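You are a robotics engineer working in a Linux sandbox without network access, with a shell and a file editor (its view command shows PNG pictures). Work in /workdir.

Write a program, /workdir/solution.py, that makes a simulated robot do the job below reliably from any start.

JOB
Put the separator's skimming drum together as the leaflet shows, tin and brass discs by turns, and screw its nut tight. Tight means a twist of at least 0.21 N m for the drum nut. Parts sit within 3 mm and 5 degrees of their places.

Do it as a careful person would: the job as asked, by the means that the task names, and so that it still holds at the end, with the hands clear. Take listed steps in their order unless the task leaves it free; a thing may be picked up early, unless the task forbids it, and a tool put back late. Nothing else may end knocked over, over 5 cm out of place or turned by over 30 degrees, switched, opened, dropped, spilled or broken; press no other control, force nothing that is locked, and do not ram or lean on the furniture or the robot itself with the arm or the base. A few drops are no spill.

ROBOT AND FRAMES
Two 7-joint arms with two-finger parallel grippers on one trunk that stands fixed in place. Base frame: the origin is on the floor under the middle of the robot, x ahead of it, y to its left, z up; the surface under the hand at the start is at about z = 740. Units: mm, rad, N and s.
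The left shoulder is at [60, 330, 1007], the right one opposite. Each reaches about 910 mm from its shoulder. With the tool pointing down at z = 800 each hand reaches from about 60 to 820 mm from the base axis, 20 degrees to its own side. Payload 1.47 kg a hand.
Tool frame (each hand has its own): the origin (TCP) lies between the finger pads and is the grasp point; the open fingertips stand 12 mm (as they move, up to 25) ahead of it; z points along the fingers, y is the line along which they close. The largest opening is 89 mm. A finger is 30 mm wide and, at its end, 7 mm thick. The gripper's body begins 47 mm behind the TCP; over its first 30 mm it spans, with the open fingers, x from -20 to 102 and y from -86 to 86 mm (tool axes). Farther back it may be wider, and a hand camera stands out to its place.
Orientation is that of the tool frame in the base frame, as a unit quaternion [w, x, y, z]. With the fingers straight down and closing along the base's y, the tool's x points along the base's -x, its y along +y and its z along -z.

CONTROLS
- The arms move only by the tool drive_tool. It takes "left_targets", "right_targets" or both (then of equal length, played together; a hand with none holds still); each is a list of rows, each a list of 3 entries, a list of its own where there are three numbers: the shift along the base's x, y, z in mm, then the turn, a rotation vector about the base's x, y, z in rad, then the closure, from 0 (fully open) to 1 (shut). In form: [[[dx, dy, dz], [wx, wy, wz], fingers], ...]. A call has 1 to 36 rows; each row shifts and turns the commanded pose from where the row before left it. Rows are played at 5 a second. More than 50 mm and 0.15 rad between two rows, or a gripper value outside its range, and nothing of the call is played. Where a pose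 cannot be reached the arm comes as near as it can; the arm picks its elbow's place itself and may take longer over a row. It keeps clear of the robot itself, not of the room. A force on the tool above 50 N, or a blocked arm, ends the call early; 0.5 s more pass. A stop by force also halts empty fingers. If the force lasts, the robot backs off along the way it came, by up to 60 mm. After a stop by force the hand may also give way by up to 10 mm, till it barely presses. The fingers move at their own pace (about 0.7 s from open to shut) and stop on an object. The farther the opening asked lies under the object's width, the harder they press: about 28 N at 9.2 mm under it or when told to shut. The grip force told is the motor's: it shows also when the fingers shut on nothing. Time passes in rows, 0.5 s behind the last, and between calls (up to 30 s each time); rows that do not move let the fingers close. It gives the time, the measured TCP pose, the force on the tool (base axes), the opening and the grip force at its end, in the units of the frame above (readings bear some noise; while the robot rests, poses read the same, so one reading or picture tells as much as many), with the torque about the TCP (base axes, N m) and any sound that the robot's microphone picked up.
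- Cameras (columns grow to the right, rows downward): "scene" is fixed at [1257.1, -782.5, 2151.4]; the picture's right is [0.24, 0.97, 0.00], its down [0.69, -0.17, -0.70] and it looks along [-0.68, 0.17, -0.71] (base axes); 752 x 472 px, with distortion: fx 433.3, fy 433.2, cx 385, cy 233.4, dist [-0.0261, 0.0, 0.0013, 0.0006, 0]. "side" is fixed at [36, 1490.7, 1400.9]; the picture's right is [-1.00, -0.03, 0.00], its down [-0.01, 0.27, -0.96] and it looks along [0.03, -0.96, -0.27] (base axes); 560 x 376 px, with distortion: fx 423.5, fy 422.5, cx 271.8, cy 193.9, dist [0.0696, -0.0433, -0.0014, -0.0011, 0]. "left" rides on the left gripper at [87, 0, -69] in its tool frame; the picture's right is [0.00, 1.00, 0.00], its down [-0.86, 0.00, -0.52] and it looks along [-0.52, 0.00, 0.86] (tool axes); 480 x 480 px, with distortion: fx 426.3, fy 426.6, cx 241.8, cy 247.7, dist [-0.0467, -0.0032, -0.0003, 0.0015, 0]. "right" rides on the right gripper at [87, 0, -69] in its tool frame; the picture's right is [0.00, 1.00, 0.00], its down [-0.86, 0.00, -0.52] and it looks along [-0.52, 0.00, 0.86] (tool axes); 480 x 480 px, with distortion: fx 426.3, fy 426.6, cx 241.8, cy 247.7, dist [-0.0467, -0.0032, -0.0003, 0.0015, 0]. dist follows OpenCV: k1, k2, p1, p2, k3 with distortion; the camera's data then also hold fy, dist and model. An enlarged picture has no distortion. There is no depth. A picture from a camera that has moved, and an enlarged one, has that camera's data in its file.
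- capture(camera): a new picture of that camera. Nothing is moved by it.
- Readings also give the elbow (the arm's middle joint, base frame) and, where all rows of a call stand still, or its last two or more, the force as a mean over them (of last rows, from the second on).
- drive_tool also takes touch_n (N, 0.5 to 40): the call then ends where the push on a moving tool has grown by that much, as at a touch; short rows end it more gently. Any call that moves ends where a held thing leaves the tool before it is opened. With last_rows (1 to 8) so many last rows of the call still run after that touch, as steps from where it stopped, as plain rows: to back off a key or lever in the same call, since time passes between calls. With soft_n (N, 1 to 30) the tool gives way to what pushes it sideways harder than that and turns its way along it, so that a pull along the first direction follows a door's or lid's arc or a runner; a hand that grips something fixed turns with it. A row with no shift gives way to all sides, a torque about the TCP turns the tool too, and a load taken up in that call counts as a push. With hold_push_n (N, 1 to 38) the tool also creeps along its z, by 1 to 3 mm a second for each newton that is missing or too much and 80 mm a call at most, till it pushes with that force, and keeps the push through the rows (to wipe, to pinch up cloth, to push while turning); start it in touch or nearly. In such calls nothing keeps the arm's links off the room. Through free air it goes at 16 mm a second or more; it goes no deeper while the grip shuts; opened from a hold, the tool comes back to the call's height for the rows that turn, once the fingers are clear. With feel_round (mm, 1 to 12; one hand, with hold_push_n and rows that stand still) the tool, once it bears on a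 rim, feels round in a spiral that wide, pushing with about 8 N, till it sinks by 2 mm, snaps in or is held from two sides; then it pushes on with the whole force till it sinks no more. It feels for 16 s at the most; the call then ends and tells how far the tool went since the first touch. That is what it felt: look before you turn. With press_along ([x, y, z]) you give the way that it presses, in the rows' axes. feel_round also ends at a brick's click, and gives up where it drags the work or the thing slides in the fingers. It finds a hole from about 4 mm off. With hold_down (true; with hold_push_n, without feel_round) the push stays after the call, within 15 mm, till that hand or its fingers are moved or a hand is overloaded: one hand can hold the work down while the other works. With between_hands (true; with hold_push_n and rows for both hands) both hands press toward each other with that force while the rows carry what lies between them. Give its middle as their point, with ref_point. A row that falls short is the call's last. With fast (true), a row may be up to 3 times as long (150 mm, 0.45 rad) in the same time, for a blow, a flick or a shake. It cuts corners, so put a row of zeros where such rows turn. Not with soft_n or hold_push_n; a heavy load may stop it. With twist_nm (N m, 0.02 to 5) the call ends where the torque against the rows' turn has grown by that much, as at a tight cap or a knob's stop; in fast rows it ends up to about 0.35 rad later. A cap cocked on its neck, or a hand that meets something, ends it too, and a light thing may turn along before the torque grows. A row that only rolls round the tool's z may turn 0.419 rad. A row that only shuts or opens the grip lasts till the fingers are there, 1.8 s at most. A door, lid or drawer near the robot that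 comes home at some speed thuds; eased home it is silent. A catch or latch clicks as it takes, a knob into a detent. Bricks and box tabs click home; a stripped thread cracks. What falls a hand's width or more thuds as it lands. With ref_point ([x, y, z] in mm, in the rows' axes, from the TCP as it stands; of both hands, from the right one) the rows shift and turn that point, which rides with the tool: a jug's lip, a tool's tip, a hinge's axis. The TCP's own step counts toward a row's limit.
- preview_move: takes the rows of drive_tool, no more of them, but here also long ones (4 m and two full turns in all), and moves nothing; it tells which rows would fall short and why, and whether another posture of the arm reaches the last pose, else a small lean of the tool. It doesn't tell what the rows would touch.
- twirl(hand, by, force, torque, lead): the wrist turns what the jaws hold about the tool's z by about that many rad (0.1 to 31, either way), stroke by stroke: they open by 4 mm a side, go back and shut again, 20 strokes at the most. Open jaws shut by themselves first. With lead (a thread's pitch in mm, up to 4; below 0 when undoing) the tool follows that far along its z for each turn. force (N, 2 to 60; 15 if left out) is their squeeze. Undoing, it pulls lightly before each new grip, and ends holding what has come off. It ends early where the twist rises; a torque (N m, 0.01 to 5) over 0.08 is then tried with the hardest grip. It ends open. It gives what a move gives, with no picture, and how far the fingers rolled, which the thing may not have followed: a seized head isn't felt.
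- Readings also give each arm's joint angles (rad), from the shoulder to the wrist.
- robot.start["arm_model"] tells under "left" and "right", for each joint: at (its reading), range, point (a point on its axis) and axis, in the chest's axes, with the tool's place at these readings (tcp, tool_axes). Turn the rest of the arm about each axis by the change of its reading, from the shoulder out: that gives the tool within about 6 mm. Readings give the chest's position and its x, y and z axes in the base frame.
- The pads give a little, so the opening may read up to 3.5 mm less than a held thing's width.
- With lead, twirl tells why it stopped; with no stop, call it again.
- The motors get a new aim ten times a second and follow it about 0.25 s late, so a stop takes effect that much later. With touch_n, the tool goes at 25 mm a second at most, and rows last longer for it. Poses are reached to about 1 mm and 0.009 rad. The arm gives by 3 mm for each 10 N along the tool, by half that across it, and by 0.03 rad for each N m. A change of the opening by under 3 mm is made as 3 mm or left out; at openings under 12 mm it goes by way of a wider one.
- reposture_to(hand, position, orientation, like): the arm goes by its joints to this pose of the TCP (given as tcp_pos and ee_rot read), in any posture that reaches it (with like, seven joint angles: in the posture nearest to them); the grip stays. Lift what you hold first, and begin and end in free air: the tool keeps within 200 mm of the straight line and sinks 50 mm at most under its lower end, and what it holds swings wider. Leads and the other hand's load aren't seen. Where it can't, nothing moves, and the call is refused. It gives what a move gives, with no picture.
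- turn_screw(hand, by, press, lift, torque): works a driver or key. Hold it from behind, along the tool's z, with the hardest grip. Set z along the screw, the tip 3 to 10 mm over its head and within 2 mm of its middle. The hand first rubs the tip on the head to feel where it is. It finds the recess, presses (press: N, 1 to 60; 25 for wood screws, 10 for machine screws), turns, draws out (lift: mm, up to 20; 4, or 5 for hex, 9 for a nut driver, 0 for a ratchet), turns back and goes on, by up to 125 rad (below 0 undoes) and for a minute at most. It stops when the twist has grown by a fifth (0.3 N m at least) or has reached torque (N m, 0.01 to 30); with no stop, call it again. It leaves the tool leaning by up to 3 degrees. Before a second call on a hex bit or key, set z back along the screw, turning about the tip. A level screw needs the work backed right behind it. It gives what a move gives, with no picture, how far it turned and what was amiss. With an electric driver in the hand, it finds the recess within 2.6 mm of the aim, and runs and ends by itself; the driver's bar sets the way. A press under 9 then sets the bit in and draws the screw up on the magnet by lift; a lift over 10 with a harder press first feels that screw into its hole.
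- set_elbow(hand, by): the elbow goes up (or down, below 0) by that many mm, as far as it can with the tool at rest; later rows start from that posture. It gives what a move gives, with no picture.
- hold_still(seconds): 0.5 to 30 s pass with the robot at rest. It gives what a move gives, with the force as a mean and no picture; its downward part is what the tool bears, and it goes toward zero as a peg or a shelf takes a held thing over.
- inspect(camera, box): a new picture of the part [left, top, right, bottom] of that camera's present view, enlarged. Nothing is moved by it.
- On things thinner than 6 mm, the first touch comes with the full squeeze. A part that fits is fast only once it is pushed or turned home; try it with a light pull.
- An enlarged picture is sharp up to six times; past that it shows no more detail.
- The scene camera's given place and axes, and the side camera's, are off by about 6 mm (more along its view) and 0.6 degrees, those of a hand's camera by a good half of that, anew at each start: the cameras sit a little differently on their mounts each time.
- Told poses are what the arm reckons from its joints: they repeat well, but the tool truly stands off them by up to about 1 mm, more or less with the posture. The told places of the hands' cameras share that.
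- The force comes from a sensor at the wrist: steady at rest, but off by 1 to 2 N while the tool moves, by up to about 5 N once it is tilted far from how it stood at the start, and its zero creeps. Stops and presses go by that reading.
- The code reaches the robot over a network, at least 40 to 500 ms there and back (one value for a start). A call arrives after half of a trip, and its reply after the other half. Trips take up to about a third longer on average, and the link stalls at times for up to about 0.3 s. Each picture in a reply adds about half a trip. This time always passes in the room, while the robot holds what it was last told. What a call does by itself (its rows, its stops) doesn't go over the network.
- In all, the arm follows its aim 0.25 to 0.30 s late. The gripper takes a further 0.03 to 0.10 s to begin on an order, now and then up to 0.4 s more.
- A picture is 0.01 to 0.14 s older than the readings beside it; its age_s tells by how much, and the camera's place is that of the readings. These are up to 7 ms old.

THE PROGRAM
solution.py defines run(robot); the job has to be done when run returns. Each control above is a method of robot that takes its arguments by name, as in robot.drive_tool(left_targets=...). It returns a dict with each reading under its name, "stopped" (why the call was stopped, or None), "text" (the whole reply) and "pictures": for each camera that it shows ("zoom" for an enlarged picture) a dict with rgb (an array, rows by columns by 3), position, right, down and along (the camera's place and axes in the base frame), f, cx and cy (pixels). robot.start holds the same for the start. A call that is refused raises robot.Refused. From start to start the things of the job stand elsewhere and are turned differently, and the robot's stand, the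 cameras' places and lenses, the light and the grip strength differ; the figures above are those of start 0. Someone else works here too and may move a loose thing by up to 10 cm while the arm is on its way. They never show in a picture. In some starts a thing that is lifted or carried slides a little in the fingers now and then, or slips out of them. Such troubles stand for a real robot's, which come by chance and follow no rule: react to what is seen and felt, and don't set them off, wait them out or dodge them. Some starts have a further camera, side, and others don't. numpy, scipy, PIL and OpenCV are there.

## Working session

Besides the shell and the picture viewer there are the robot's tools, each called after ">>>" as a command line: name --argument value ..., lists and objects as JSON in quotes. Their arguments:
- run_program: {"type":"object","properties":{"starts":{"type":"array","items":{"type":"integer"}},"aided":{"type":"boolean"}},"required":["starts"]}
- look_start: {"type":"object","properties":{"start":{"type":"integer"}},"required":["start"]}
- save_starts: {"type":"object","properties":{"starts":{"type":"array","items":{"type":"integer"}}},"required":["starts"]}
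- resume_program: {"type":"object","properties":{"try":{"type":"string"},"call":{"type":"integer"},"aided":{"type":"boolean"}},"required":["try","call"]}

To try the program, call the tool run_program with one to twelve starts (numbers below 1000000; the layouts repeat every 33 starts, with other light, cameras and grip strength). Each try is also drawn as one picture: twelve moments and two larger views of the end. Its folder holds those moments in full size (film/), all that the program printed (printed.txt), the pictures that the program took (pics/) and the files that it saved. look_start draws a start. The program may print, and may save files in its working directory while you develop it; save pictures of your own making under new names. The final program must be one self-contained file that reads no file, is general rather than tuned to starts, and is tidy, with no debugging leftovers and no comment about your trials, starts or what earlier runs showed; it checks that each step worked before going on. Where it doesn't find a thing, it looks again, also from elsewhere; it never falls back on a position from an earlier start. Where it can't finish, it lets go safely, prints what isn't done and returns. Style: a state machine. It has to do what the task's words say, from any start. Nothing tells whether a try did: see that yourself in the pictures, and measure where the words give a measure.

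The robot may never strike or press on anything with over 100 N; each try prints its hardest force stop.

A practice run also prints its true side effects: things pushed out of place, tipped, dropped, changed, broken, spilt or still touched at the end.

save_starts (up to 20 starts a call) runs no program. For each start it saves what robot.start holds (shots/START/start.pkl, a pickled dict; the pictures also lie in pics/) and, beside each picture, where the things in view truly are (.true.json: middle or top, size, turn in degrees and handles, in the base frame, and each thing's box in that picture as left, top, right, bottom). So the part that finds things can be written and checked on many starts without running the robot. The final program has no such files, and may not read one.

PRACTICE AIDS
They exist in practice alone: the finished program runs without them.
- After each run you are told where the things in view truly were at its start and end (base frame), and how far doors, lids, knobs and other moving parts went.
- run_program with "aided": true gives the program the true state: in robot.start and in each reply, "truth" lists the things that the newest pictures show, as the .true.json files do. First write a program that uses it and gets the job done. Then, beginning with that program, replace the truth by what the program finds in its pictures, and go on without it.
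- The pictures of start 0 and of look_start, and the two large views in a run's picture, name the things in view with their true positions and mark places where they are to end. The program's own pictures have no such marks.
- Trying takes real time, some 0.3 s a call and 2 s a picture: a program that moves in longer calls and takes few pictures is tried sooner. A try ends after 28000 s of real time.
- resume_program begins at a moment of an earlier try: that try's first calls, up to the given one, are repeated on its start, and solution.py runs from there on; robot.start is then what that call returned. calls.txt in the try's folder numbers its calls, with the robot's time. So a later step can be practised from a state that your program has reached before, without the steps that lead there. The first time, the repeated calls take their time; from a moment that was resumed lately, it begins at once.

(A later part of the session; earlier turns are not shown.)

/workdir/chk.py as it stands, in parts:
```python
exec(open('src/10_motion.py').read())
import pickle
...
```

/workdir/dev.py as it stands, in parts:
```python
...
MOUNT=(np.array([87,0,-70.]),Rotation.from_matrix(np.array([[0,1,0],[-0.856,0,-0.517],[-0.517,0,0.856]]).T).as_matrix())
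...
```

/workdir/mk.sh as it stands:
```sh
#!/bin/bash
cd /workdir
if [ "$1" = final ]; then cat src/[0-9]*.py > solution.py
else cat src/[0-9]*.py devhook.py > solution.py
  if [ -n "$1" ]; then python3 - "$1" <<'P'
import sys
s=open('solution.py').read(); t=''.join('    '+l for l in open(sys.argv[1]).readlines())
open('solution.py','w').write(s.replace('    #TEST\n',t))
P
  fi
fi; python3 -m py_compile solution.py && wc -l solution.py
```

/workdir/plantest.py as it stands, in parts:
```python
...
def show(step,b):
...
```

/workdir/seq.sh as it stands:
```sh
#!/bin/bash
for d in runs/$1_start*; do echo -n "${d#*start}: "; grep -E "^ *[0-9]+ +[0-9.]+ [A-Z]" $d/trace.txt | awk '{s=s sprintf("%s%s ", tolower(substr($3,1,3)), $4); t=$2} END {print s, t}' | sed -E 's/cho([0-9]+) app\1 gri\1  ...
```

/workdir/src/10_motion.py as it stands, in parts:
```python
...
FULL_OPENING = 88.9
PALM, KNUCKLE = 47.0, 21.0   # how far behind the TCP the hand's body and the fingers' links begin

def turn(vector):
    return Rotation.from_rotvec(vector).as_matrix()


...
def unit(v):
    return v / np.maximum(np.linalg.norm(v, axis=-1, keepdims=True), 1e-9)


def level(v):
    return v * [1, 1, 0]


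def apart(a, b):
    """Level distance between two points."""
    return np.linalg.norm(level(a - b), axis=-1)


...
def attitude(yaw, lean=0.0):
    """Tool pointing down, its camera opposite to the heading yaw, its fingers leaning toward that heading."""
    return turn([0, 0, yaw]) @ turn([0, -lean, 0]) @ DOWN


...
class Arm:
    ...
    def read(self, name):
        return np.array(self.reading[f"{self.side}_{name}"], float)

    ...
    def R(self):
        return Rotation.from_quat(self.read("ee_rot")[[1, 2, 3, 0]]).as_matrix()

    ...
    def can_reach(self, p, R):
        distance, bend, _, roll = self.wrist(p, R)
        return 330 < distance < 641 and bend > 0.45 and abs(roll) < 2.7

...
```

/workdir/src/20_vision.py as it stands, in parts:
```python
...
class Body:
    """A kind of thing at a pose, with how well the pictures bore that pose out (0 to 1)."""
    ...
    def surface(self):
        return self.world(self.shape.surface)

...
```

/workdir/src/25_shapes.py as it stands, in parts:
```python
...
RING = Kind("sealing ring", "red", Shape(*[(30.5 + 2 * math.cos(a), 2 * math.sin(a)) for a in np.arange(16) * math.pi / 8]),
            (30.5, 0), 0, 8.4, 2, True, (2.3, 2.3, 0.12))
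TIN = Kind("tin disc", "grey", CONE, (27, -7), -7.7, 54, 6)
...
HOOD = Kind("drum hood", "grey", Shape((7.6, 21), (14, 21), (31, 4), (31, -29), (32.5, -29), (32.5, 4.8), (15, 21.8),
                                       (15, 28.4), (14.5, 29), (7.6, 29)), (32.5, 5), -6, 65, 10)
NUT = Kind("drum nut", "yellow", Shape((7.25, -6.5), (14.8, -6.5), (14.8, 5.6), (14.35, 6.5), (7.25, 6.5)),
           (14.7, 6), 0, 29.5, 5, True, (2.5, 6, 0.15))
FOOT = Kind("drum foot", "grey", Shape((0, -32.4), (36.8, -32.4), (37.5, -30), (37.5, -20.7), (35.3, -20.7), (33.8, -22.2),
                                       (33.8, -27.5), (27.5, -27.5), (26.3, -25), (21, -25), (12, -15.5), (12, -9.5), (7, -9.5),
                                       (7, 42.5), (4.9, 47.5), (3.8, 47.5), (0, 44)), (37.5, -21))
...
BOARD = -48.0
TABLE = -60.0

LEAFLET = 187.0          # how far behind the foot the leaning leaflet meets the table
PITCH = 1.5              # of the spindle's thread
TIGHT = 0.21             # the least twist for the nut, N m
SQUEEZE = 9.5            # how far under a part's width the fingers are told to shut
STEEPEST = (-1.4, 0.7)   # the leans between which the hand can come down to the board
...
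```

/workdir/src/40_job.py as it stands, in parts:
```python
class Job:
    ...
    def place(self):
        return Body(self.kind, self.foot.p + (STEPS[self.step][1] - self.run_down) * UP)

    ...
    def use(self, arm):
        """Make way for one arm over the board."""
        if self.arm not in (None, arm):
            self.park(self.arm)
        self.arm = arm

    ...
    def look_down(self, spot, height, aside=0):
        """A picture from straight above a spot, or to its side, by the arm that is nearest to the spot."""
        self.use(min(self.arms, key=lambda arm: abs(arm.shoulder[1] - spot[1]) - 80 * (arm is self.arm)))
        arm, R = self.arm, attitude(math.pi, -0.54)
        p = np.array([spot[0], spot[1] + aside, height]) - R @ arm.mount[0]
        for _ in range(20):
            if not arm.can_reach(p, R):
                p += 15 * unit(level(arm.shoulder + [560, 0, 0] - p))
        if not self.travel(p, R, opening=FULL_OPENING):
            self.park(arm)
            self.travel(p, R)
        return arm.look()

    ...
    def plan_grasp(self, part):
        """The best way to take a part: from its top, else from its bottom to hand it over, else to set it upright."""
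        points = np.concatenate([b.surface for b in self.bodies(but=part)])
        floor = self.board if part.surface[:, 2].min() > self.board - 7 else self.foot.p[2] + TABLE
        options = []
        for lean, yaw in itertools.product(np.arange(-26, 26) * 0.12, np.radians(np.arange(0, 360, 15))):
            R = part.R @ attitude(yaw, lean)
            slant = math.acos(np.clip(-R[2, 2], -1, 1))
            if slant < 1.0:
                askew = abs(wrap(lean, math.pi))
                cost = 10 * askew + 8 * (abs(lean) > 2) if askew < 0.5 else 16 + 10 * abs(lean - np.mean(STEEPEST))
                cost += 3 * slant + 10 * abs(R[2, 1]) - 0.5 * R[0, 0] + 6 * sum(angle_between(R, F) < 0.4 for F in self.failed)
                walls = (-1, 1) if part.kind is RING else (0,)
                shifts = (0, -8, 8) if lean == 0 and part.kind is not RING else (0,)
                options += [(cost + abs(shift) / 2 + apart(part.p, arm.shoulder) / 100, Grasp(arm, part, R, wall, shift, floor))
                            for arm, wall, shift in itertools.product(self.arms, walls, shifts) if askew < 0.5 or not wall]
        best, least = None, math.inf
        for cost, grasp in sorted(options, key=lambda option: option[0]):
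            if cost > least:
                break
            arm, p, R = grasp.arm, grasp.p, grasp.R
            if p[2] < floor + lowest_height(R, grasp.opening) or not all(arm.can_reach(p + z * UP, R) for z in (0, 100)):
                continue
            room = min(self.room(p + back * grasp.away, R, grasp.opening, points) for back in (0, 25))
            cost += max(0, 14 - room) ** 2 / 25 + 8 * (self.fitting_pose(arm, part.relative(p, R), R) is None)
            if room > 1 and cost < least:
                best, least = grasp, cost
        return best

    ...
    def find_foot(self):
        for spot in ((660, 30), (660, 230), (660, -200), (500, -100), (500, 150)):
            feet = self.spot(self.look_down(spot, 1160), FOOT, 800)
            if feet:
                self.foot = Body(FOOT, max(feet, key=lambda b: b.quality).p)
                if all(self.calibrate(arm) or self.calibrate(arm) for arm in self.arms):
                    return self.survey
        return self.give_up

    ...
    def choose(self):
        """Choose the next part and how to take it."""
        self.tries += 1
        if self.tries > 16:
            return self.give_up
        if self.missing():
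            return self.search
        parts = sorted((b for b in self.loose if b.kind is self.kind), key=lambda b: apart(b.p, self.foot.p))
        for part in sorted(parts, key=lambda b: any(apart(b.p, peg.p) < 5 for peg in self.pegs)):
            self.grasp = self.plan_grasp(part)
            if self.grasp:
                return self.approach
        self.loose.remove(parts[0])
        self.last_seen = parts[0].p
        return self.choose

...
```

```bash
cd /workdir && cat plantest.py | head -40; python3 - <<'P'
from dev import *
class A(Arm):
    def __init__(s,side): s.side=side; s.sign=1 if side=='left' else -1; s.shoulder=np.array([60,330.*s.sign,1007]); s.mount=MOUNT
arm=A('left'); R=attitude(math.pi,-0.54)
for height in (997,1152):
  print('height',height)
  for x in (380,420,460,500,560,640,720,800,860):
    row=[]
    for y in (-80,-40,0,60,130,200,300,400,480):
        out=[]
        for m in (0,1):
            p=np.array([x,y,height])-R@arm.mount[0]; p0=p.copy()
            for _ in range(20):
                if not arm.can_reach(p,R):
                    if m==0: p+=15*unit(level(arm.shoulder+[560,0,0]-p))
                    else: p+=15*unit(level(p-arm.shoulder))*np.sign(560-apart(p,arm.shoulder))
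            out.append('%3d%s'%(apart(p,p0),' ' if arm.can_reach(p,R) else '!'))
        row.append('/'.join(out))
    print(x,'  '.join(row))
P
```

```text
from dev import *
class Rb:
    start=pickle.load(open('shots/0/start.pkl','rb'))
j=Job(Rb); j.foot=Body(FOOT,np.array([600,10,800.]))
P=[(555,125),(555,215),(640,125),(640,215),(555,-105),(555,-195),(640,-105),(640,-195)]
j.pegs=[Body(PEG,np.array([*p,769.])) for p in P]; j.rails=[np.array([730,130,762.])]; j.dots=math.radians(30)
def setup(step):
    j.step=step; j.loose=[Body(k,np.array([*p,775.]),turn(j.dots*UP)) for k,p in zip([TIN]*4+[BRASS]*3+[DIVIDER],P) if step<8]+[Body(HOOD,np.array([740,-130,781.]))]*(step<9)+[Body(NUT,np.array([760,20,758.5]))]*(step<10)
def show(step,b):
    setup(step); j.loose=[x for x in j.loose if np.linalg.norm(x.p-b.p)>20]+[b]; t=time.time(); g=j.plan_grasp(b)
    if not g: print(b.kind.name,b.p,'NONE',round(time.time()-t,1)); return
    j.arm=g.arm; j.held=b.relative(g.p,g.R); j.loose.remove(b)
    g.arm.reading=dict(g.arm.reading); g.arm.reading[g.arm.side+'_tcp_pos']=g.p; g.arm.reading[g.arm.side+'_ee_rot']=Rotation.from_matrix(g.R).as_quat()[[3,0,1,2]]
    fp=j.fitting_pose(g.arm,j.held,g.R); s=''
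    if fp is None:
        sd=j.plan_set_down(); s='NO SETDOWN' if sd is None else f'set {sd[0].round()} z{sd[1][:,2]} tilt {math.degrees(j.held.carried(*sd).tilt):.0f} drop {j.held.carried(*sd).surface[:,2].min()-752:.0f}'
    print(b.kind.name[:9],b.p,g.arm.side,g.p.round(1),'z',g.R[:,2],'x',g.R[:,0],g.wall,s,round(time.time()-t,1)); j.held=None
A=lambda *a:np.array(a,float)
show(0,Body(RING,A(730,130,762))); show(0,Body(RING,A(690,20,754)))
show(1,Body(TIN,A(640,125,775),turn(j.dots*UP))); show(1,Body(TIN,A(555,215,775),turn(j.dots*UP)))
show(1,Body(TIN,A(690,40,761))); show(1,Body(TIN,A(690,40,761),DOWN)); show(1,Body(TIN,A(530,10,761),DOWN)); show(1,Body(TIN,A(598,70,770),turn(A(-0.6,0,0))))
show(9,Body(HOOD,A(766,-207,781))); show(9,Body(HOOD,A(700,-20,784.5),turn(A(1.57,0,0)))); show(9,Body(HOOD,A(700,-20,784.5),turn(A(0,1.57,0)))); show(9,Body(HOOD,A(700,-20,784.5),turn(A(0,-1.57,0)))); show(9,Body(HOOD,A(700,-20,781),DOWN))
show(10,Body(NUT,A(775,10,758.5))); show(10,Body(NUT,A(725,10,758.5))); show(10,Body(NUT,A(655,10,758.5))); show(10,Body(NUT,A(700,10,767),turn(A(1.57,0,0))));show(10,Body(NUT,A(795,10,746.5)));show(10,Body(NUT,A(470,10,746.5)))
height 997
380   0 /  0     0 /  0   299!/ 30   299!/ 90   299 /149   269 /194   240 /240   255 /224   269 /179 
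420   0 /  0     0 /  0   299!/ 14   300 / 60   255 /119   225 /165   209 /195   209 /194   240 /150 
460   0 /  0     0 /  0     0 /  0   254 / 45   225 / 90   195 /135   165 /165   165 /149   194 /119 
500   0 /  0     0 /  0     0 /  0   210 / 14   179 / 60   150 / 89   120 /120   134 /120   165 / 90 
560   0 /  0     0 /  0     0 /  0     0 /  0     0 /  0    89 / 44    60 / 59    74 / 60    90 / 30 
640   0 /  0     0 /  0     0 /  0     0 /  0     0 /  0     0 /  0     0 /  0     0 /  0     0 /  0 
720   0 /  0     0 /  0     0 /  0     0 /  0     0 /  0     0 /  0     0 /  0     0 /  0     0 /  0 
800  15 / 14     0 /  0     0 /  0     0 /  0     0 /  0     0 /  0     0 /  0     0 /  0     0 /  0 
860  75 / 59    44 / 44    15 / 14     0 /  0     0 /  0     0 /  0     0 /  0     0 /  0     0 /  0 
height 1152
380   0 /  0     0 /  0     0 /  0     0 /  0   180 / 59   180 /119   165 /165   180 /149   179 /104 
420   0 /  0     0 /  0     0 /  0     0 /  0   120 / 29   135 / 75   134 /120   134 /119   135 / 75 
460   0 /  0     0 /  0     0 /  0     0 /  0     0 /  0    89 / 44    90 / 90    90 / 75    89 / 29 
500   0 /  0     0 /  0     0 /  0     0 /  0     0 /  0    30 / 15    44 / 45    44 / 45     0 /  0 
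560   0 /  0     0 /  0     0 /  0     0 /  0     0 /  0     0 /  0     0 /  0     0 /  0     0 /  0 
640   0 /  0     0 /  0     0 /  0     0 /  0     0 /  0     0 /  0     0 /  0     0 /  0     0 /  0 
720   0 /  0     0 /  0     0 /  0     0 /  0     0 /  0     0 /  0     0 /  0     0 /  0     0 /  0 
800  60 / 44    30 / 30     0 /  0     0 /  0     0 /  0     0 /  0     0 /  0     0 /  0     0 /  0 
860 120 / 89    89 / 74    60 / 59    29 / 29     0 /  0     0 /  0     0 /  0     0 /  0     0 /  0 
```

```bash
cd /workdir && python3 - <<'P'
import re
def sub(f,a,b):
    s=open(f).read(); assert s.count(a)==1,(f,a,s.count(a)); open(f,'w').write(s.replace(a,b))
J='src/40_job.py'
sub(J,'''        """A picture from straight above a spot, or to its side, by the arm that is nearest to the spot."""
        self.use(min(self.arms, key=lambda arm: abs(arm.shoulder[1] - spot[1]) - 80 * (arm is self.arm)))
        arm, R = self.arm, attitude(math.pi, -0.54)
        p = np.array([spot[0], spot[1] + aside, height]) - R @ arm.mount[0]
        for _ in range(20):
            if not arm.can_reach(p, R):
                p += 15 * unit(level(arm.shoulder + [560, 0, 0] - p))
''','''        """A picture of a spot by the nearest arm, from as straight above it, or above its side, as the arm can get."""
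        self.use(min(self.arms, key=lambda arm: abs(arm.shoulder[1] - spot[1]) - 80 * (arm is self.arm)))
        arm, eye = self.arm, np.array([spot[0], spot[1] + aside, height], float)
        for _ in range(20):
            R = attitude(math.pi, math.atan2(max(eye[0] - spot[0], 0), height - TABLETOP) - CAMERA_SLANT)
            p = eye - R @ arm.mount[0]
            if arm.can_reach(p, R):
                break
            eye += 15 * unit(level(eye - arm.shoulder)) * np.sign(600 - apart(eye, arm.shoulder))
''')
sub(J,'''        floor = self.board if part.surface[:, 2].min() > self.board - 7 else self.foot.p[2] + TABLE
''','''        floor = self.board
        if part.surface[:, 2].min() < self.board - 7:
            floor, points = self.foot.p[2] + TABLE, np.concatenate([points, self.foot.p + BOARD_EDGE])
''')
sub(J,"self.spot(self.look_down(spot, 1160), FOOT, 800)","self.spot(self.look_down(spot, TABLETOP + 420), FOOT, TABLETOP - TABLE)")
s=open(J).read(); assert s.count('self.tries > 16')==2; open(J,'w').write(s.replace('self.tries > 16','self.tries > TRIES'))
sub('src/10_motion.py','''PALM, KNUCKLE =''','''CAMERA_SLANT = 0.54          # angle between the fingers and the hand camera's line of sight
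PALM, KNUCKLE =''')
sub('src/25_shapes.py','''LEAFLET = 187.0 ''','''BOARD_EDGE = np.array([(x, y, BOARD) for x in range(-100, 181, 5) for y in range(-280, 281, 5) if x in (-100, 180) or abs(y) == 280])

TABLETOP = 740.0         # about how high the table is
LEAFLET = 187.0 ''')
sub('src/25_shapes.py','''SQUEEZE = 9.5 ''','''TRIES = 24               # for one part
SQUEEZE = 9.5 ''')
P
cat >> plantest.py <<'P'
print()
for p in ((477,13),(484,60),(484,200),(484,-250),(600,306),(700,-286),(796,100)): show(10,Body(NUT,A(*p,746.5)))
show(1,Body(TIN,A(470,40,749))); show(0,Body(RING,A(462,40,742))); show(9,Body(HOOD,A(460,60,772.5),turn(A(1.57,0,0))))
P
python3 plantest.py | tail -12
python3 - <<'P'
from dev import *
class A(Arm):
    def __init__(s,side): s.side=side; s.sign=1 if side=='left' else -1; s.shoulder=np.array([60,330.*s.sign,1007]); s.mount=MOUNT
arm=A('left')
for height in (997,1152):
  print('height',height)
  for x in (340,380,420,460,500,560,640,720,800,860):
    row=[]
    for y in (-80,-40,0,60,130,200,300,400,480):
        spot=np.array([x,y,746.]); eye=np.array([x,y,height],float)
        for _ in range(20):
            R = attitude(math.pi, math.atan2(max(eye[0] - spot[0], 0), height - TABLETOP) - CAMERA_SLANT)
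            p = eye - R @ arm.mount[0]
            if arm.can_reach(p, R): break
            eye += 15 * unit(level(eye - arm.shoulder)) * np.sign(600 - apart(eye, arm.shoulder))
        q=(spot-eye)@R@MOUNT[1]
        row.append('%3d(%4d,%4d)%s'%(apart(eye,spot),426*q[0]/q[2],426*q[1]/q[2],' ' if arm.can_reach(p,R) else '!'))
    print(x,''.join(row))
P
```

```text
drum nut [470.   10.  746.5] left [470.   10.  766.2] z [ 0.  0. -1.] x [ 1. -0.  0.] 0  0.1

drum nut [477.   13.  746.5] left [477.   13.  766.2] z [ 0.  0. -1.] x [-1.  0.  0.] 0  0.5
drum nut [484.   60.  746.5] left [484.   60.  766.2] z [ 0.  0. -1.] x [-0. -1.  0.] 0  0.4
drum nut [484.  200.  746.5] left [484.  200.  766.2] z [ 0.  0. -1.] x [-0. -1.  0.] 0  0.3
drum nut [ 484.  -250.   746.5] right [ 484.  -250.   766.2] z [ 0.  0. -1.] x [-0. -1.  0.] 0  0.2
drum nut [600.  306.  746.5] left [600.  306.  766.2] z [ 0.  0. -1.] x [ 1. -0.  0.] 0  0.1
drum nut [ 700.  -286.   746.5] right [ 700.  -286.   766.2] z [ 0.  0. -1.] x [ 1. -0.  0.] 0  0.1
drum nut [796.  100.  746.5] NONE 0.3
tin disc [470.  40. 749.] left [470.   40.  762.9] z [ 0.  0. -1.] x [ 1. -0.  0.] 0  0.1
sealing r [462.  40. 742.] left [462.   68.3 765.8] z [ 0.  0. -1.] x [ 1. -0.  0.] -1  0.0
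drum hood [460.   60.  772.5] left [460.   64.  784.9] z [-0.    0.75 -0.66] x [-0.   -0.66 -0.75] 0 set [718. -68. 777.] z[ 0.11 -0.65 -0.75] tilt 0 drop 0 0.5
height 997
340   0(   0,  -1)  15( -20,  -1)  45( -57,   0)  90(-102,   0) 120(-110,   1) 150( -94,   2) 164( -24,   3) 164(  57,   3) 150( 106,   2) 
380   0(   0,  -1)   0(   0,  -1)  30( -36,   0)  75( -80,   0) 104( -89,   1) 134( -77,   2) 150( -20,   2) 135(  43,   2) 119(  79,   2) 
420   0(   0,  -1)   0(   0,  -1)  14( -17,   0)  45( -45,   0)  89( -70,   1) 104( -56,   1) 119( -15,   2) 120(  35,   2) 105(  63,   1) 
460   0(   0,  -1)   0(   0,  -1)   0(   0,  -1)  30( -28,   0)  60( -44,   0)  90( -44,   1) 104( -12,   2) 105(  28,   2)  74(  43,   1) 
500   0(   0,  -1)   0(   0,  -1)   0(   0,  -1)  14( -13,   0)  44( -31,   0)  59( -28,   0)  74(  -8,   1)  75(  19,   1)  60(  32,   0) 
560   0(   0,  -1)   0(   0,  -1)   0(   0,  -1)   0(   0,  -1)   0(   0,  -1)  30( -12,   0)  44(  -4,   0)  44(  10,   0)  30(  14,   0) 
640   0(   0,  -1)   0(   0,  -1)   0(   0,  -1)   0(   0,  -1)   0(   0,  -1)   0(   0,  -1)   0(   0,  -1)   0(   0,  -1)   0(   0,  -1) 
720   0(   0,  -1)   0(   0,  -1)   0(   0,  -1)   0(   0,  -1)   0(   0,  -1)   0(   0,  -1)   0(   0,  -1)   0(   0,  -1)   0(   0,  -1) 
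800  15(  12, -23)   0(   0,  -1)   0(   0,  -1)   0(   0,  -1)   0(   0,  -1)   0(   0,  -1)   0(   0,  -1)   0(   0,  -1)   0(   0,  -1) 
860  59(  46, -92)  44(  32, -70)  14(   9, -24)   0(   0,  -1)   0(   0,  -1)   0(   0,  -1)   0(   0,  -1)   0(   0,  -1)   0(   0,  -1) 
height 1152
340   0(   0,  -1)   0(   0,  -1)   0(   0,  -1)   0(   0,  -1)  60( -36,   0)  90( -38,   0) 119( -12,   0) 104(  25,   0)  90(  43,   0) 
380   0(   0,  -1)   0(   0,  -1)   0(   0,  -1)   0(   0,  -1)  44( -24,   0)  74( -29,   0) 105(  -9,   0)  90(  19,   0)  59(  26,   0) 
420   0(   0,  -1)   0(   0,  -1)   0(   0,  -1)   0(   0,  -1)  29( -15,  -1)  59( -21,   0)  75(  -6,   0)  75(  14,   0)  45(  18,   0) 
460   0(   0,  -1)   0(   0,  -1)   0(   0,  -1)   0(   0,  -1)   0(   0,  -1)  29(  -9,   0)  59(  -4,   0)  44(   8,   0)  30(  11,   0) 
500   0(   0,  -1)   0(   0,  -1)   0(   0,  -1)   0(   0,  -1)   0(   0,  -1)  14(  -4,  -1)  29(  -2,   0)  30(   4,   0)   0(   0,  -1) 
560   0(   0,  -1)   0(   0,  -1)   0(   0,  -1)   0(   0,  -1)   0(   0,  -1)   0(   0,  -1)   0(   0,  -1)   0(   0,  -1)   0(   0,  -1) 
640   0(   0,  -1)   0(   0,  -1)   0(   0,  -1)   0(   0,  -1)   0(   0,  -1)   0(   0,  -1)   0(   0,  -1)   0(   0,  -1)   0(   0,  -1) 
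720   0(   0,  -1)   0(   0,  -1)   0(   0,  -1)   0(   0,  -1)   0(   0,  -1)   0(   0,  -1)   0(   0,  -1)   0(   0,  -1)   0(   0,  -1) 
800  45(  22, -42)  30(  14, -29)   0(   0,  -1)   0(   0,  -1)   0(   0,  -1)   0(   0,  -1)   0(   0,  -1)   0(   0,  -1)   0(   0,  -1) 
860  89(  43, -85)  74(  33, -72)  59(  24, -59)  30(  10, -31)   0(   0,  -1)   0(   0,  -1)   0(   0,  -1)   0(   0,  -1)   0(   0,  -1) 
```

```bash
cd /workdir && python3 - <<'P'
def sub(f,a,b):
    s=open(f).read(); assert s.count(a)==1,(f,a,s.count(a)); open(f,'w').write(s.replace(a,b))
sub('src/25_shapes.py','''TABLE = -60.0

BOARD_EDGE = np.array([(x, y, BOARD) for x in range(-100, 181, 5) for y in range(-280, 281, 5) if x in (-100, 180) or abs(y) == 280])
''','''TABLE = -60.0

# Points all over the board, from the middle of the foot.
BOARD_TOP = np.array([(x, y, BOARD) for x in range(-100, 181, 5) for y in range(-280, 281, 5)])
''')
sub('src/40_job.py','BOARD_EDGE','BOARD_TOP')
P
python3 plantest.py | tail -31; sed -n 30,60p src/25_shapes.py
```

```text
sealing r [730. 130. 762.] left [730.  158.3 784.8] z [ 0.  0. -1.] x [ 1. -0.  0.] -1  0.0
sealing r [690.  20. 754.] left [690.   48.3 777.8] z [ 0.  0. -1.] x [ 1. -0.  0.] -1  0.0
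tin disc [640. 125. 775.] left [640.  125.  783.2] z [ 0.  0. -1.] x [ 1. -0.  0.] 0  0.0
tin disc [555. 215. 775.] left [555.  215.  783.2] z [ 0.  0. -1.] x [ 1. -0.  0.] 0  0.0
tin disc [690.  40. 761.] left [690.   40.  774.9] z [ 0.  0. -1.] x [ 1. -0.  0.] 0  0.0
tin disc [690.  40. 761.] left [689.5  40.  784.6] z [-0.02 -0.   -1.  ] x [ 1.    0.   -0.02] 0 set [728. 270. 797.] z[ 0.49 -0.85 -0.17] tilt 99 drop 16 1.1
tin disc [530.  10. 761.] left [530.5  10.  784.6] z [ 0.02  0.   -1.  ] x [-1.    0.   -0.02] 0 set [736. 273. 797.] z[ 0.17 -0.97 -0.17] tilt 99 drop 16 1.8
tin disc [598.  70. 770.] left [598.   68.  781.3] z [ 0.   -0.56 -0.83] x [-0.   -0.83  0.56] 0  0.1
drum hood [ 766. -207.  781.] right [ 769.6 -207.   785.2] z [ 0.12 -0.   -0.99] x [ 0.99 -0.    0.12] 0  0.1
drum hood [700.  -20.  784.5] right [700.  -16.  796.9] z [-0.    0.75 -0.66] x [-0.   -0.66 -0.75] 0 set [ 734. -129.  777.] z[ 0.33 -0.57 -0.75] tilt 0 drop 0 0.6
drum hood [700.  -20.  784.5] right [697.3 -20.  794.6] z [ 0.11 -0.   -0.99] x [0.99 0.   0.11] 0 set [ 715. -239.  797.] z[ 0.49  0.85 -0.17] tilt 16 drop 8 0.9
drum hood [700.  -20.  784.5] right [709.9 -20.  794.7] z [ 0.13  0.   -0.99] x [-0.99  0.   -0.13] 0 set [ 718. -240.  797.] z[ 0.17  0.97 -0.17] tilt 2 drop 24 1.2
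drum hood [700. -20. 781.] right [704.2 -20.  797.4] z [ 0.14  0.   -0.99] x [0.99 0.   0.14] 0 set [723. -95. 790.] z[-0.11  0.63 -0.76] tilt 132 drop 0 0.8
drum nut [775.   10.  758.5] left [774.9  10.  781.4] z [ 0.35 -0.   -0.94] x [ 0.94 -0.    0.35] 0  0.1
drum nut [725.   10.  758.5] left [727.8  10.  780.5] z [ 0.24 -0.   -0.97] x [ 0.97 -0.    0.24] 0  0.1
drum nut [655.   10.  758.5] left [655.   10.  778.2] z [ 0.  0. -1.] x [ 1. -0.  0.] 0  2.8
drum nut [700.  10. 767.] right [700.    2.9 787. ] z [-0.    0.67 -0.75] x [-0.   -0.75 -0.67] 0 set [703. -10. 771.] z[-0.13  0.73 -0.67] tilt 0 drop 5 1.6
drum nut [795.   10.  746.5] NONE 0.4
drum nut [470.   10.  746.5] left [470.   10.  766.2] z [ 0.  0. -1.] x [ 1. -0.  0.] 0  0.2

drum nut [477.   13.  746.5] left [477.   13.  766.2] z [ 0.  0. -1.] x [-1.  0.  0.] 0  0.7
drum nut [484.   60.  746.5] left [481.7  60.  767.3] z [-0.12  0.   -0.99] x [ 0.99 -0.   -0.12] 0  1.6
drum nut [484.  200.  746.5] left [481.7 200.  767.3] z [-0.12  0.   -0.99] x [ 0.99 -0.   -0.12] 0  0.6
drum nut [ 484.  -250.   746.5] right [ 481.7 -250.   767.3] z [-0.12  0.   -0.99] x [ 0.99 -0.   -0.12] 0  0.4
drum nut [600.  306.  746.5] left [600.  308.3 767.3] z [ 0.    0.12 -0.99] x [0.   0.99 0.12] 0  0.6
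drum nut [ 700.  -286.   746.5] right [ 700.  -288.3  767.3] z [-0.   -0.12 -0.99] x [-0.   -0.99  0.12] 0  0.5
drum nut [796.  100.  746.5] NONE 0.4
tin disc [470.  40. 749.] left [470.   40.  762.9] z [ 0.  0. -1.] x [ 1. -0.  0.] 0  0.0
sealing r [462.  40. 742.] left [462.   68.3 765.8] z [ 0.  0. -1.] x [ 1. -0.  0.] -1  0.0
drum hood [460.   60.  772.5] left [460.   64.  784.9] z [-0.    0.75 -0.66] x [-0.   -0.66 -0.75] 0 set [718. -68. 777.] z[ 0.11 -0.65 -0.75] tilt 0 drop 0 0.6
PEG = Kind("peg", "wood", Shape((0, -17), (10.5, -17), (10.5, 12), (6.3, 12), (6.3, 15), (4.2, 17), (0, 17)))
SOCKET = Kind("socket", "wood", Shape((0, -8), (42, -8), (42, 8), (0, 8)))
DISCS = (TIN, BRASS, DIVIDER)

# The leaflet's order, and the height of each part's middle over the middle of the foot.
STEPS = [(RING, -25.7), *[((TIN, BRASS)[i % 2], -13.7 + 3.85 * i) for i in range(7)], (DIVIDER, 17.2), (HOOD, 5.3), (NUT, 50.0)]

# Heights over the middle of the foot.
NUT_HOME = 41.0
SPINDLE_TOP = 47.5
BOARD = -48.0
TABLE = -60.0

# Points all over the board, from the middle of the foot.
BOARD_TOP = np.array([(x, y, BOARD) for x in range(-100, 181, 5) for y in range(-280, 281, 5)])

TABLETOP = 740.0         # about how high the table is
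LEAFLET = 187.0          # how far behind the foot the leaning leaflet meets the table
PITCH = 1.5              # of the spindle's thread
TIGHT = 0.21             # the least twist for the nut, N m
TRIES = 24               # for one part
SQUEEZE = 9.5            # how far under a part's width the fingers are told to shut
STEEPEST = (-1.4, 0.7)   # the leans between which the hand can come down to the board

# Places, from the foot, over which the camera looks for a part.
LOOKOUTS = [(85, -140), (85, 140), (-10, 0), (-50, -230), (-50, 230), (140, 0), (120, -340), (120, 340)]
```

```bash
cd /workdir && python3 - <<'P'
f='src/10_motion.py'; s=open(f).read()
s='''"""Put the separator's skimming drum together and screw its nut tight.

The sealing ring, seven discs (tin and brass by turns), the dividing disc, the hood and the nut go onto the
spindle of the drum's foot. Every part is a solid of revolution, so it is found by fitting its outline to the
edges in the hand cameras' pictures: where it lies, in the fingers, and again in its place.

The states of one part are choose, approach, grip, lift, carry, align, insert, release and check; the nut then
goes through screw and check till it is tight. A part that is moved, slips, tips over or catches leads to
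search, lost, set_down, turn_over or nudge, and from there back into that round.
"""

'''+s
open(f,'w').write(s)
P
./mk.sh t_drop3.txt
```

```text
1253 solution.py
```

>>> run_program --starts '[51,56,57,58]' --aided true

```text
start 51: the program ran to its end; ended at 255 s after 146 calls; force stops 0; side effects: none; picture: runs/035_start51/film.png
truly, at the start (base frame, mm): sealing ring middle [730.0, 130.0, 762.0], turned -90.0 degrees; tin disc middle [555.0, 125.0, 775.0], turned -90.0 degrees; brass disc middle [555.0, -105.0, 775.0], turned -90.0 degrees; tin disc middle [555.0, 215.0, 775.0], turned -90.0 degrees; brass disc middle [555.0, -195.0, 775.0], turned -90.0 degrees; tin disc middle [640.0, 125.0, 775.0], turned -90.0 degrees; brass disc middle [640.0, -105.0, 775.0], turned -90.0 degrees; tin disc middle [640.0, 215.0, 775.0], turned -90.0 degrees; dividing disc middle [640.0, -195.0, 779.0], turned -90.0 degrees; drum hood middle [730.0, -149.0, 781.0], turned -70.0 degrees; drum nut middle [770.0, 41.0, 758.0], turned 42.0 degrees; drum foot middle [600.0, 10.0, 800.0], turned -90.0 degrees; drying board middle [640.0, 10.0, 763.0], turned -90.0 degrees
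truly, at the end (base frame, mm): tin disc middle [555.0, 125.0, 775.0], turned -90.0 degrees; brass disc middle [555.0, -105.0, 775.0], turned -90.0 degrees; tin disc middle [555.0, 215.0, 775.0], turned -90.0 degrees; brass disc middle [555.0, -195.0, 775.0], turned -90.0 degrees; tin disc middle [640.0, 125.0, 775.0], turned -90.0 degrees; brass disc middle [640.0, -105.0, 775.0], turned -90.0 degrees; tin disc middle [640.0, 215.0, 775.0], turned -90.0 degrees; dividing disc middle [640.0, -195.0, 779.0], turned -90.0 degrees; drum hood middle [601.0, 10.0, 805.0], turned -66.0 degrees; drum nut middle [600.0, 10.0, 850.0], turned 56.0 degrees
truly, parts that move: brown mailer back wall turns from 90 (shut) to 0 (open) degrees: 0 at the start, 0 to 0 on the way, 0 at the end; brown mailer lid turns from 90 (shut) to 0 (open) degrees: 0 at the start, 0 to 0 on the way, 0 at the end; brown mailer front wall turns from 90 (shut) to 0 (open) degrees: 0 at the start, 0 to 0 on the way, 0 at the end
step 3

start 56: the program ran to its end; ended at 269 s after 166 calls; force stops 0; side effects: none; picture: runs/035_start56/film.png
truly, at the start (base frame, mm): sealing ring middle [730.0, 130.0, 762.0], turned -90.0 degrees; tin disc middle [555.0, 125.0, 775.0], turned -90.0 degrees; brass disc middle [555.0, -105.0, 775.0], turned -90.0 degrees; tin disc middle [555.0, 215.0, 775.0], turned -90.0 degrees; brass disc middle [555.0, -195.0, 775.0], turned -90.0 degrees; tin disc middle [640.0, 125.0, 775.0], turned -90.0 degrees; brass disc middle [640.0, -105.0, 775.0], turned -90.0 degrees; tin disc middle [640.0, 215.0, 775.0], turned -90.0 degrees; dividing disc middle [640.0, -195.0, 779.0], turned -90.0 degrees; drum hood middle [757.0, -94.0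, 781.0], turned 61.0 degrees; drum nut middle [725.0, 10.0, 758.0], turned -90.0 degrees; drum foot middle [600.0, 10.0, 800.0], turned -90.0 degrees; drying board middle [640.0, 10.0, 763.0], turned -90.0 degrees
truly, at the end (base frame, mm): tin disc middle [555.0, 125.0, 775.0], turned -90.0 degrees; brass disc middle [555.0, -105.0, 775.0], turned -90.0 degrees; tin disc middle [555.0, 215.0, 775.0], turned -90.0 degrees; brass disc middle [555.0, -195.0, 775.0], turned -90.0 degrees; tin disc middle [640.0, 125.0, 775.0], turned -90.0 degrees; brass disc middle [640.0, -105.0, 775.0], turned -90.0 degrees; tin disc middle [640.0, 215.0, 775.0], turned -90.0 degrees; dividing disc middle [640.0, -195.0, 779.0], turned -90.0 degrees; drum hood middle [602.0, 10.0, 807.0], turned 60.0 degrees; drum nut middle [600.0, 10.0, 850.0], turned -73.0 degrees
truly, parts that move: brown mailer left inner wall turns from 90 (shut) to 0 (open) degrees: 0 at the start, 0 to 0 on the way, 0 at the end; brown mailer lid turns from 90 (shut) to 0 (open) degrees: 0 at the start, 0 to 0 on the way, 0 at the end; brown mailer back wall turns from 90 (shut) to 0 (open) degrees: 0 at the start, 0 to 0 on the way, 0 at the end
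step 3

start 57: the program ran to its end; ended at 279 s after 163 calls; force stops 0; side effects: drum nut on the floor; picture: runs/035_start57/film.png
truly, at the start (base frame, mm): tin disc middle [555.0, 175.0, 775.0], turned -90.0 degrees; brass disc middle [555.0, -55.0, 775.0], turned -90.0 degrees; tin disc middle [555.0, 265.0, 775.0], turned -90.0 degrees; brass disc middle [555.0, -145.0, 775.0], turned -90.0 degrees; brass disc middle [640.0, -55.0, 775.0], turned -90.0 degrees; dividing disc middle [640.0, -145.0, 779.0], turned -90.0 degrees; drum hood middle [757.0, -157.0, 781.0], turned 118.0 degrees; key dish middle [765.0, 790.0, 856.0], turned -77.0 degrees; shoe brush middle [712.0, 808.0, 752.0], turned -90.0 degrees; shoe brush drawer middle [709.0, 805.0, 739.0], slid to 0.0 (shut 0.0, open 192.0); drum foot middle [600.0, 60.0, 800.0], turned -90.0 degrees; drying board middle [640.0, 60.0, 763.0], turned -90.0 degrees
truly, at the end (base frame, mm): tin disc middle [555.0, 175.0, 775.0], turned -90.0 degrees; brass disc middle [555.0, -55.0, 775.0], turned -90.0 degrees; tin disc middle [555.0, 265.0, 775.0], turned -90.0 degrees; brass disc middle [555.0, -145.0, 775.0], turned -90.0 degrees; tin disc middle [640.0, 175.0, 775.0], turned -90.0 degrees; brass disc middle [640.0, -55.0, 775.0], turned -90.0 degrees; tin disc middle [640.0, 265.0, 775.0], turned -90.0 degrees; dividing disc middle [640.0, -145.0, 779.0], turned -90.0 degrees; drum hood middle [598.0, 59.0, 807.0], turned 120.0 degrees; work kitchen light switch middle [901.0, 560.0, 1100.0], turned to 14.0 degrees (shut 0.0, open 14.0); drum foot middle [600.0, 60.0, 800.0], turned -90.0 degrees; drying board middle [640.0, 60.0, 763.0], turned -90.0 degrees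; hall light switch middle [901.0, 655.0, 1100.0], turned to 14.0 degrees (shut 0.0, open 14.0)
truly, parts that move: shoe brush drawer slides from 0 (shut) to 192 (open) mm: 0 at the start, 0 to 0 on the way, 0 at the end; work kitchen light switch turns from 0 (shut) to 14 (open) degrees: 14 at the start, 14 to 14 on the way, 14 at the end; hall light switch turns from 0 (shut) to 14 (open) degrees: 14 at the start, 14 to 14 on the way, 14 at the end; brown mailer left inner wall turns from 90 (shut) to 0 (open) degrees: 0 at the start, 0 to 0 on the way, 0 at the end; brown mailer left outer wall turns from 90 (shut) to 0 (open) degrees: 0 at the start, 0 to 0 on the way, 0 at the end; brown mailer left front ear turns from 90 (shut) to 0 (open) degrees: -0 at the start, -0 to -0 on the way, -0 at the end; brown mailer left lid wing turns from 90 (shut) to 0 (open) degrees: 0 at the start, 0 to 0 on the way, 0 at the end; brown mailer lid turns from 90 (shut) to 0 (open) degrees: 0 at the start, 0 to 0 on the way, 0 at the end
Not done: drum nut and tightening the nut
give_up 2 276.0
step 2

start 58: the program ran to its end; ended at 334 s after 179 calls; force stops 0; side effects: none; picture: runs/035_start58/film.png
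truly, at the start (base frame, mm): sealing ring middle [730.0, 180.0, 762.0], turned -90.0 degrees; tin disc middle [555.0, 175.0, 775.0], turned -90.0 degrees; brass disc middle [555.0, -55.0, 775.0], turned -90.0 degrees; tin disc middle [555.0, 265.0, 775.0], turned -90.0 degrees; brass disc middle [555.0, -145.0, 775.0], turned -90.0 degrees; tin disc middle [640.0, 175.0, 775.0], turned -90.0 degrees; brass disc middle [640.0, -55.0, 775.0], turned -90.0 degrees; tin disc middle [640.0, 265.0, 775.0], turned -90.0 degrees; dividing disc middle [640.0, -145.0, 779.0], turned -90.0 degrees; drum hood middle [765.0, -141.0, 781.0], turned 173.0 degrees; drum nut middle [749.0, 13.0, 758.0], turned 108.0 degrees; drum foot middle [600.0, 60.0, 800.0], turned -90.0 degrees; drying board middle [640.0, 60.0, 763.0], turned -90.0 degrees
truly, at the end (base frame, mm): tin disc middle [555.0, 175.0, 775.0], turned -90.0 degrees; brass disc middle [555.0, -55.0, 775.0], turned -90.0 degrees; brass disc middle [555.0, -145.0, 775.0], turned -90.0 degrees; tin disc middle [640.0, 175.0, 775.0], turned -90.0 degrees; brass disc middle [640.0, -55.0, 775.0], turned -90.0 degrees; tin disc middle [640.0, 265.0, 775.0], turned -90.0 degrees; dividing disc middle [640.0, -145.0, 779.0], turned -90.0 degrees; drum hood middle [601.0, 60.0, 806.0], turned 170.0 degrees; drum nut middle [600.0, 60.0, 850.0], turned 92.0 degrees; drum foot middle [600.0, 60.0, 800.0], turned -90.0 degrees; drying board middle [640.0, 60.0, 763.0], turned -90.0 degrees
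truly, parts that move: brown mailer back wall turns from 90 (shut) to 0 (open) degrees: 0 at the start, 0 to 0 on the way, 0 at the end; brown mailer front wall turns from 90 (shut) to 0 (open) degrees: 0 at the start, 0 to 0 on the way, 0 at the end; brown mailer lid turns from 90 (shut) to 0 (open) degrees: 0 at the start, 0 to 0 on the way, 0 at the end; brown mailer tuck flap turns from 90 (shut) to 0 (open) degrees: 0 at the start, 0 to 0 on the way, 0 at the end; brown mailer right lid wing turns from 90 (shut) to 0 (open) degrees: 0 at the start, 0 to 0 on the way, 0 at the end
step 3
```

```bash
cd /workdir && ./seq.sh 035 && grep -n -B12 -A12 "induced" runs/035_start57/trace.txt | cut -c1-170 | tail -50; for s in 38 47; do grep -A3 "induced" runs/034_start$s/trace.txt | grep -v "LOST\|CHOOSE" | cut -c1-150; done
```

```text
51: 0+ cho app gri lif car ali los che cho app gri lif los cho sea cho app gri lif car los cho sea cho app gri lif car los cho sea 2+ scr fin  251.9
56: 0+ cho app gri lif los cho sea 1+ cho app gri lif car los cho sea cho app gri lif los cho sea cho app gri lif los cho sea 2+ scr fin  266.4
57: 0+ cho app gri lif car ali los che cho app cho app gri lif los cho sea cho app gri lif car ali los che cho sea giv fin  276.0
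58: 0+ cho app gri lif los cho sea 1+ cho app gri lif car los cho sea cho app gri lif los cho sea cho app gri lif los cho sea 2+ scr fin  330.2
61-  73  126.1   grasp left [746.2  82.7 779.8] z [ 13.  -0. -99.] x [99. -0. 13.] 0
62-  73  126.1 APPROACH 2 try 2
63-  76  129.5   pic 22 drum nut [744.3  83.  758. ] d [0.4 0.4 0.4] tilt 0.6 q 0.84 yellow err [-0.7  0.   0. ] (tilt 0 yaw 89.0)
64-  78  131.3   pic 23 drum nut [743.4  82.9 756.7] d [-0.9 -0.1 -1.3] tilt 0.3 q 0.88 yellow err [-1.6 -0.1 -1.3] (tilt 0 yaw 89.0)
65-  78  131.3 GRIP 2 try 2
66-  79  132.4     drive_tool left [745.1, 83.2, 802.8] F [-0.2, 0.0, -0.3] w 45.1 gf 0.1   
67-  80  133.7     drive_tool left [746.1, 83.0, 784.5] F [-0.3, 0.3, 0.2] w 45.1 gf 0.0   
68-  81  136.2     drive_tool left [745.4, 83.5, 777.0] F [-0.1, 0.3, 1.5] w 45.1 gf 0.0   
69-  82  137.8     drive_tool left [745.4, 83.4, 778.4] F [-1.2, 1.3, 6.0] w 30.1 gf 24.6   
70-  82  137.8 LIFT 2 try 2
71-  83  138.9     drive_tool left [744.8, 83.1, 805.4] F [-0.2, -0.1, -0.7] w 30.1 gf 24.1   
72:  84  141.7     drive_tool left [744.6, 83.1, 888.8] F [-0.2, 0.2, 0.1] w 20.0 gf 0.1 induced drop  
73-  84  141.7 LOST 2 try 2
74-  85  143.2 CHOOSE 2 try 2
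75-  85  143.2 SEARCH 2 try 3
76-  87  145.0   pic*1 24 drum nut [533.  -51.3 767.4] d [0. 0. 0.] tilt 0.0 q 0.00 None err [-210.  -134.3    9.4] (tilt 0 yaw 88.0)
77-  87  145.0   pic*1 24 drum nut [743.3  83.2 756.8] d [  0.4  -0.2 -10.6] tilt 0.8 q 0.98 yellow err [ 0.3  0.2 -1.2] (tilt 0 yaw 88.0)
78-  87  145.0   pic*1 24 drum nut [558.4 -42.1 767.4] d [0. 0. 0.] tilt 0.0 q 0.00 yellow err [-184.6 -125.1    9.4] (tilt 0 yaw 88.0)
79-  87  145.0   pic*1 24 drum nut [654.5 -37.9 766.7] d [ 0.8  7.5 -0.7] tilt 4.5 q 0.32 grey err [ -88.5 -120.9    8.7] (tilt 0 yaw 88.0)
80-  87  145.0   pic*1 24 drum nut [749.3 191.7 769.2] d [4.8 3.4 1.8] tilt 77.7 q 0.38 yellow err [  6.3 108.7  11.2] (tilt 0 yaw 88.0)
81-  87  145.0   pic*1 24 drum nut [749.3 164.3 767.7] d [2.  0.3 0.3] tilt 82.9 q 0.57 red err [ 6.3 81.3  9.7] (tilt 0 yaw 88.0)
82-  92  152.5   pic*2 25 drum nut [742.8  82.8 757.1] d [-0.5 -0.4  0.3] tilt 1.4 q 0.81 yellow err [-0.2 -0.2 -0.9] (tilt 0 yaw 88.0)
83-  92  152.5 CHOOSE 2 try 3
84-  92  152.5   grasp left [744.5  82.4 779.4] z [   9.   -2. -100.] x [ 96. -25.  10.] 0
--
89-  98  161.4     drive_tool left [744.3, 82.4, 800.3] F [0.0, 0.2, -0.2] w 46.1 gf 0.0   
90-  99  162.7     drive_tool left [743.2, 82.2, 784.4] F [-0.3, 0.1, -0.2] w 46.1 gf 0.1   
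91- 100  165.6     drive_tool left [742.9, 83.2, 776.5] F [-0.2, 0.2, 0.1] w 46.1 gf 0.0 row 10 (left hand): TOUCH  
92- 101  167.2     drive_tool left [743.2, 82.8, 777.9] F [-0.7, -2.2, 2.2] w 28.8 gf 23.6   
93- 101  167.2 LIFT 2 try 4
94- 102  168.3     drive_tool left [743.3, 83.2, 806.7] F [-0.5, 0.1, -1.1] w 28.8 gf 23.8   
95- 103  169.7     drive_tool left [742.6, 82.8, 887.5] F [0.1, 0.1, -1.6] w 28.8 gf 24.0   
96- 103  169.7 CARRY 2 try 4
97- 104  172.2     drive_tool left [563.1, 69.9, 889.5] F [-0.1, 0.0, -1.0] w 28.8 gf 23.3   
98- 105  172.2   pic 29 drum nut [561.2  70.3 867.8] d [-0.5 -0.1 -0.8] tilt 0.7 q 0.94 yellow err [-2.8  0.3 -2.2] (tilt 0 yaw 90.0)
99- 105  172.2   pic 29 drum foot [598.1  60.  798.9] d [-1.6  0.1 -1.5] tilt 0.0 q 0.81 grey err [-1.9  0.  -1.1] (tilt 0 yaw -90.0)
100- 105  172.2 ALIGN 2 try 4
101: 106  175.7     drive_tool left [600.1, 60.6, 880.2] F [0.1, -0.1, -0.1] w 20.3 gf 0.1 induced drop  
102- 106  175.7 LOST 2 try 4
103- 107  177.2     drive_tool left [600.2, 60.6, 880.2] F [-0.1, 0.0, -0.2] w 39.2 gf 0.1  ['thud, thud'] 
104- 108  178.1 CHECK 2 try 4
105- 110  179.5   pic 30 drum foot [598.   59.8 798.7] d [-0.1 -0.2 -0.2] tilt 0.0 q 0.69 grey err [-2.  -0.2 -1.3] (tilt 0 yaw -90.0)
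106- 110  179.5   pic 30 drum nut [600.8  59.2 844. ] d [ 2.8 -0.7 -4.7] tilt 1.7 q 0.41 grey 
107- 112  182.6   pic 31 drum foot [598.6  60.3 799.6] d [0.6 0.4 0.9] tilt 0.0 q 0.74 grey err [-1.4  0.3 -0.4] (tilt 0 yaw -90.0)
108- 112  182.6   pic 30 drum nut [597.4  59.8 840.3] d [-1.2 -0.5 -9.3] tilt 1.9 q 0.26 grey 
109- 114  187.5   pic 32 drum foot [598.7  59.2 798.5] d [ 0.1 -1.1 -1. ] tilt 0.0 q 0.76 grey err [-1.3 -0.8 -1.5] (tilt 0 yaw -90.0)
110- 114  187.5   pic 30 drum nut [597.   59.6 840.1] d [-1.7  0.4 -8.4] tilt 2.4 q 0.24 grey 
111- 119  193.7   pic*2 33 drum nut [598.   59.1 828.1] d [ -0.7  -0.1 -25.4] tilt 1.8 q 0.60 grey 
112- 119  193.7   pic*2 33 drum nut [597.9  59.1 828.1] d [-0.8 -0.1 -7.9] tilt 3.2 q 0.59 grey 
113- 119  193.7 CHOOSE 2 try 4
  87  166.9     drive_tool right [646.3, -46.8, 893.7] F [-0.8, 0.1, 0.0] w 55.6 gf 0.1 induced drop  
  88  168.6 SEARCH 1 try 4
--
 127  243.0     drive_tool left [614.7, 48.2, 890.1] F [-0.4, -0.1, 0.2] w 20.0 gf 0.0 induced drop ['thud'] 
 128  244.6 CHECK 2 try 1
 130  246.3   pic 36 drum foot [601.   61.1 799.7] d [0.4 1.5 0. ] tilt 0.0 q 0.71 grey err [ 1.   1.1 -0.3] (tilt 0 yaw -90.0)
--
 160  299.0     drive_tool left [568.8, 81.6, 888.1] F [-0.5, -0.4, 0.1] w 19.6 gf 0.2 induced drop ['thud, thud'] 
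 161  300.5 SEARCH 2 try 5
  63  133.2     drive_tool right [759.3, -181.1, 873.7] F [-0.2, -0.2, 0.7] w 55.6 gf 0.0 induced drop  
  65  136.3 SEARCH 1 try 2
--
 109  221.2     drive_tool right [562.3, -40.4, 891.3] F [-0.2, -0.4, 0.2] w 19.6 gf 0.0 induced drop  
 110  223.0 SEARCH 2 try 3
--
 130  260.2     drive_tool right [565.4, -20.0, 887.1] F [-0.3, -0.6, 0.4] w 20.4 gf 0.1 induced drop  
 131  262.0     drive_tool right [565.4, -20.0, 887.1] F [-0.1, -0.4, 0.5] w 39.2 gf 0.0  ['thud, thud'] 
```

```bash
cd /workdir && ./mk.sh final && python3 -m pyflakes solution.py 2>&1 | head; grep -n "open(\|print(\|truth\|TEST" solution.py; awk 'length>130' solution.py | wc -l; md5sum solution.py; cp solution.py sol_final1.py
```

```text
1176 solution.py
python3.13: No module named pyflakes
1160:        print("Not done:", ", ".join(kind.name for kind, _ in STEPS[self.step:]), "and tightening the nut")
1175:            print("A call was refused:", refusal)
6
0a44be22f81faeb63bc09a45f0926fdc  solution.py
```

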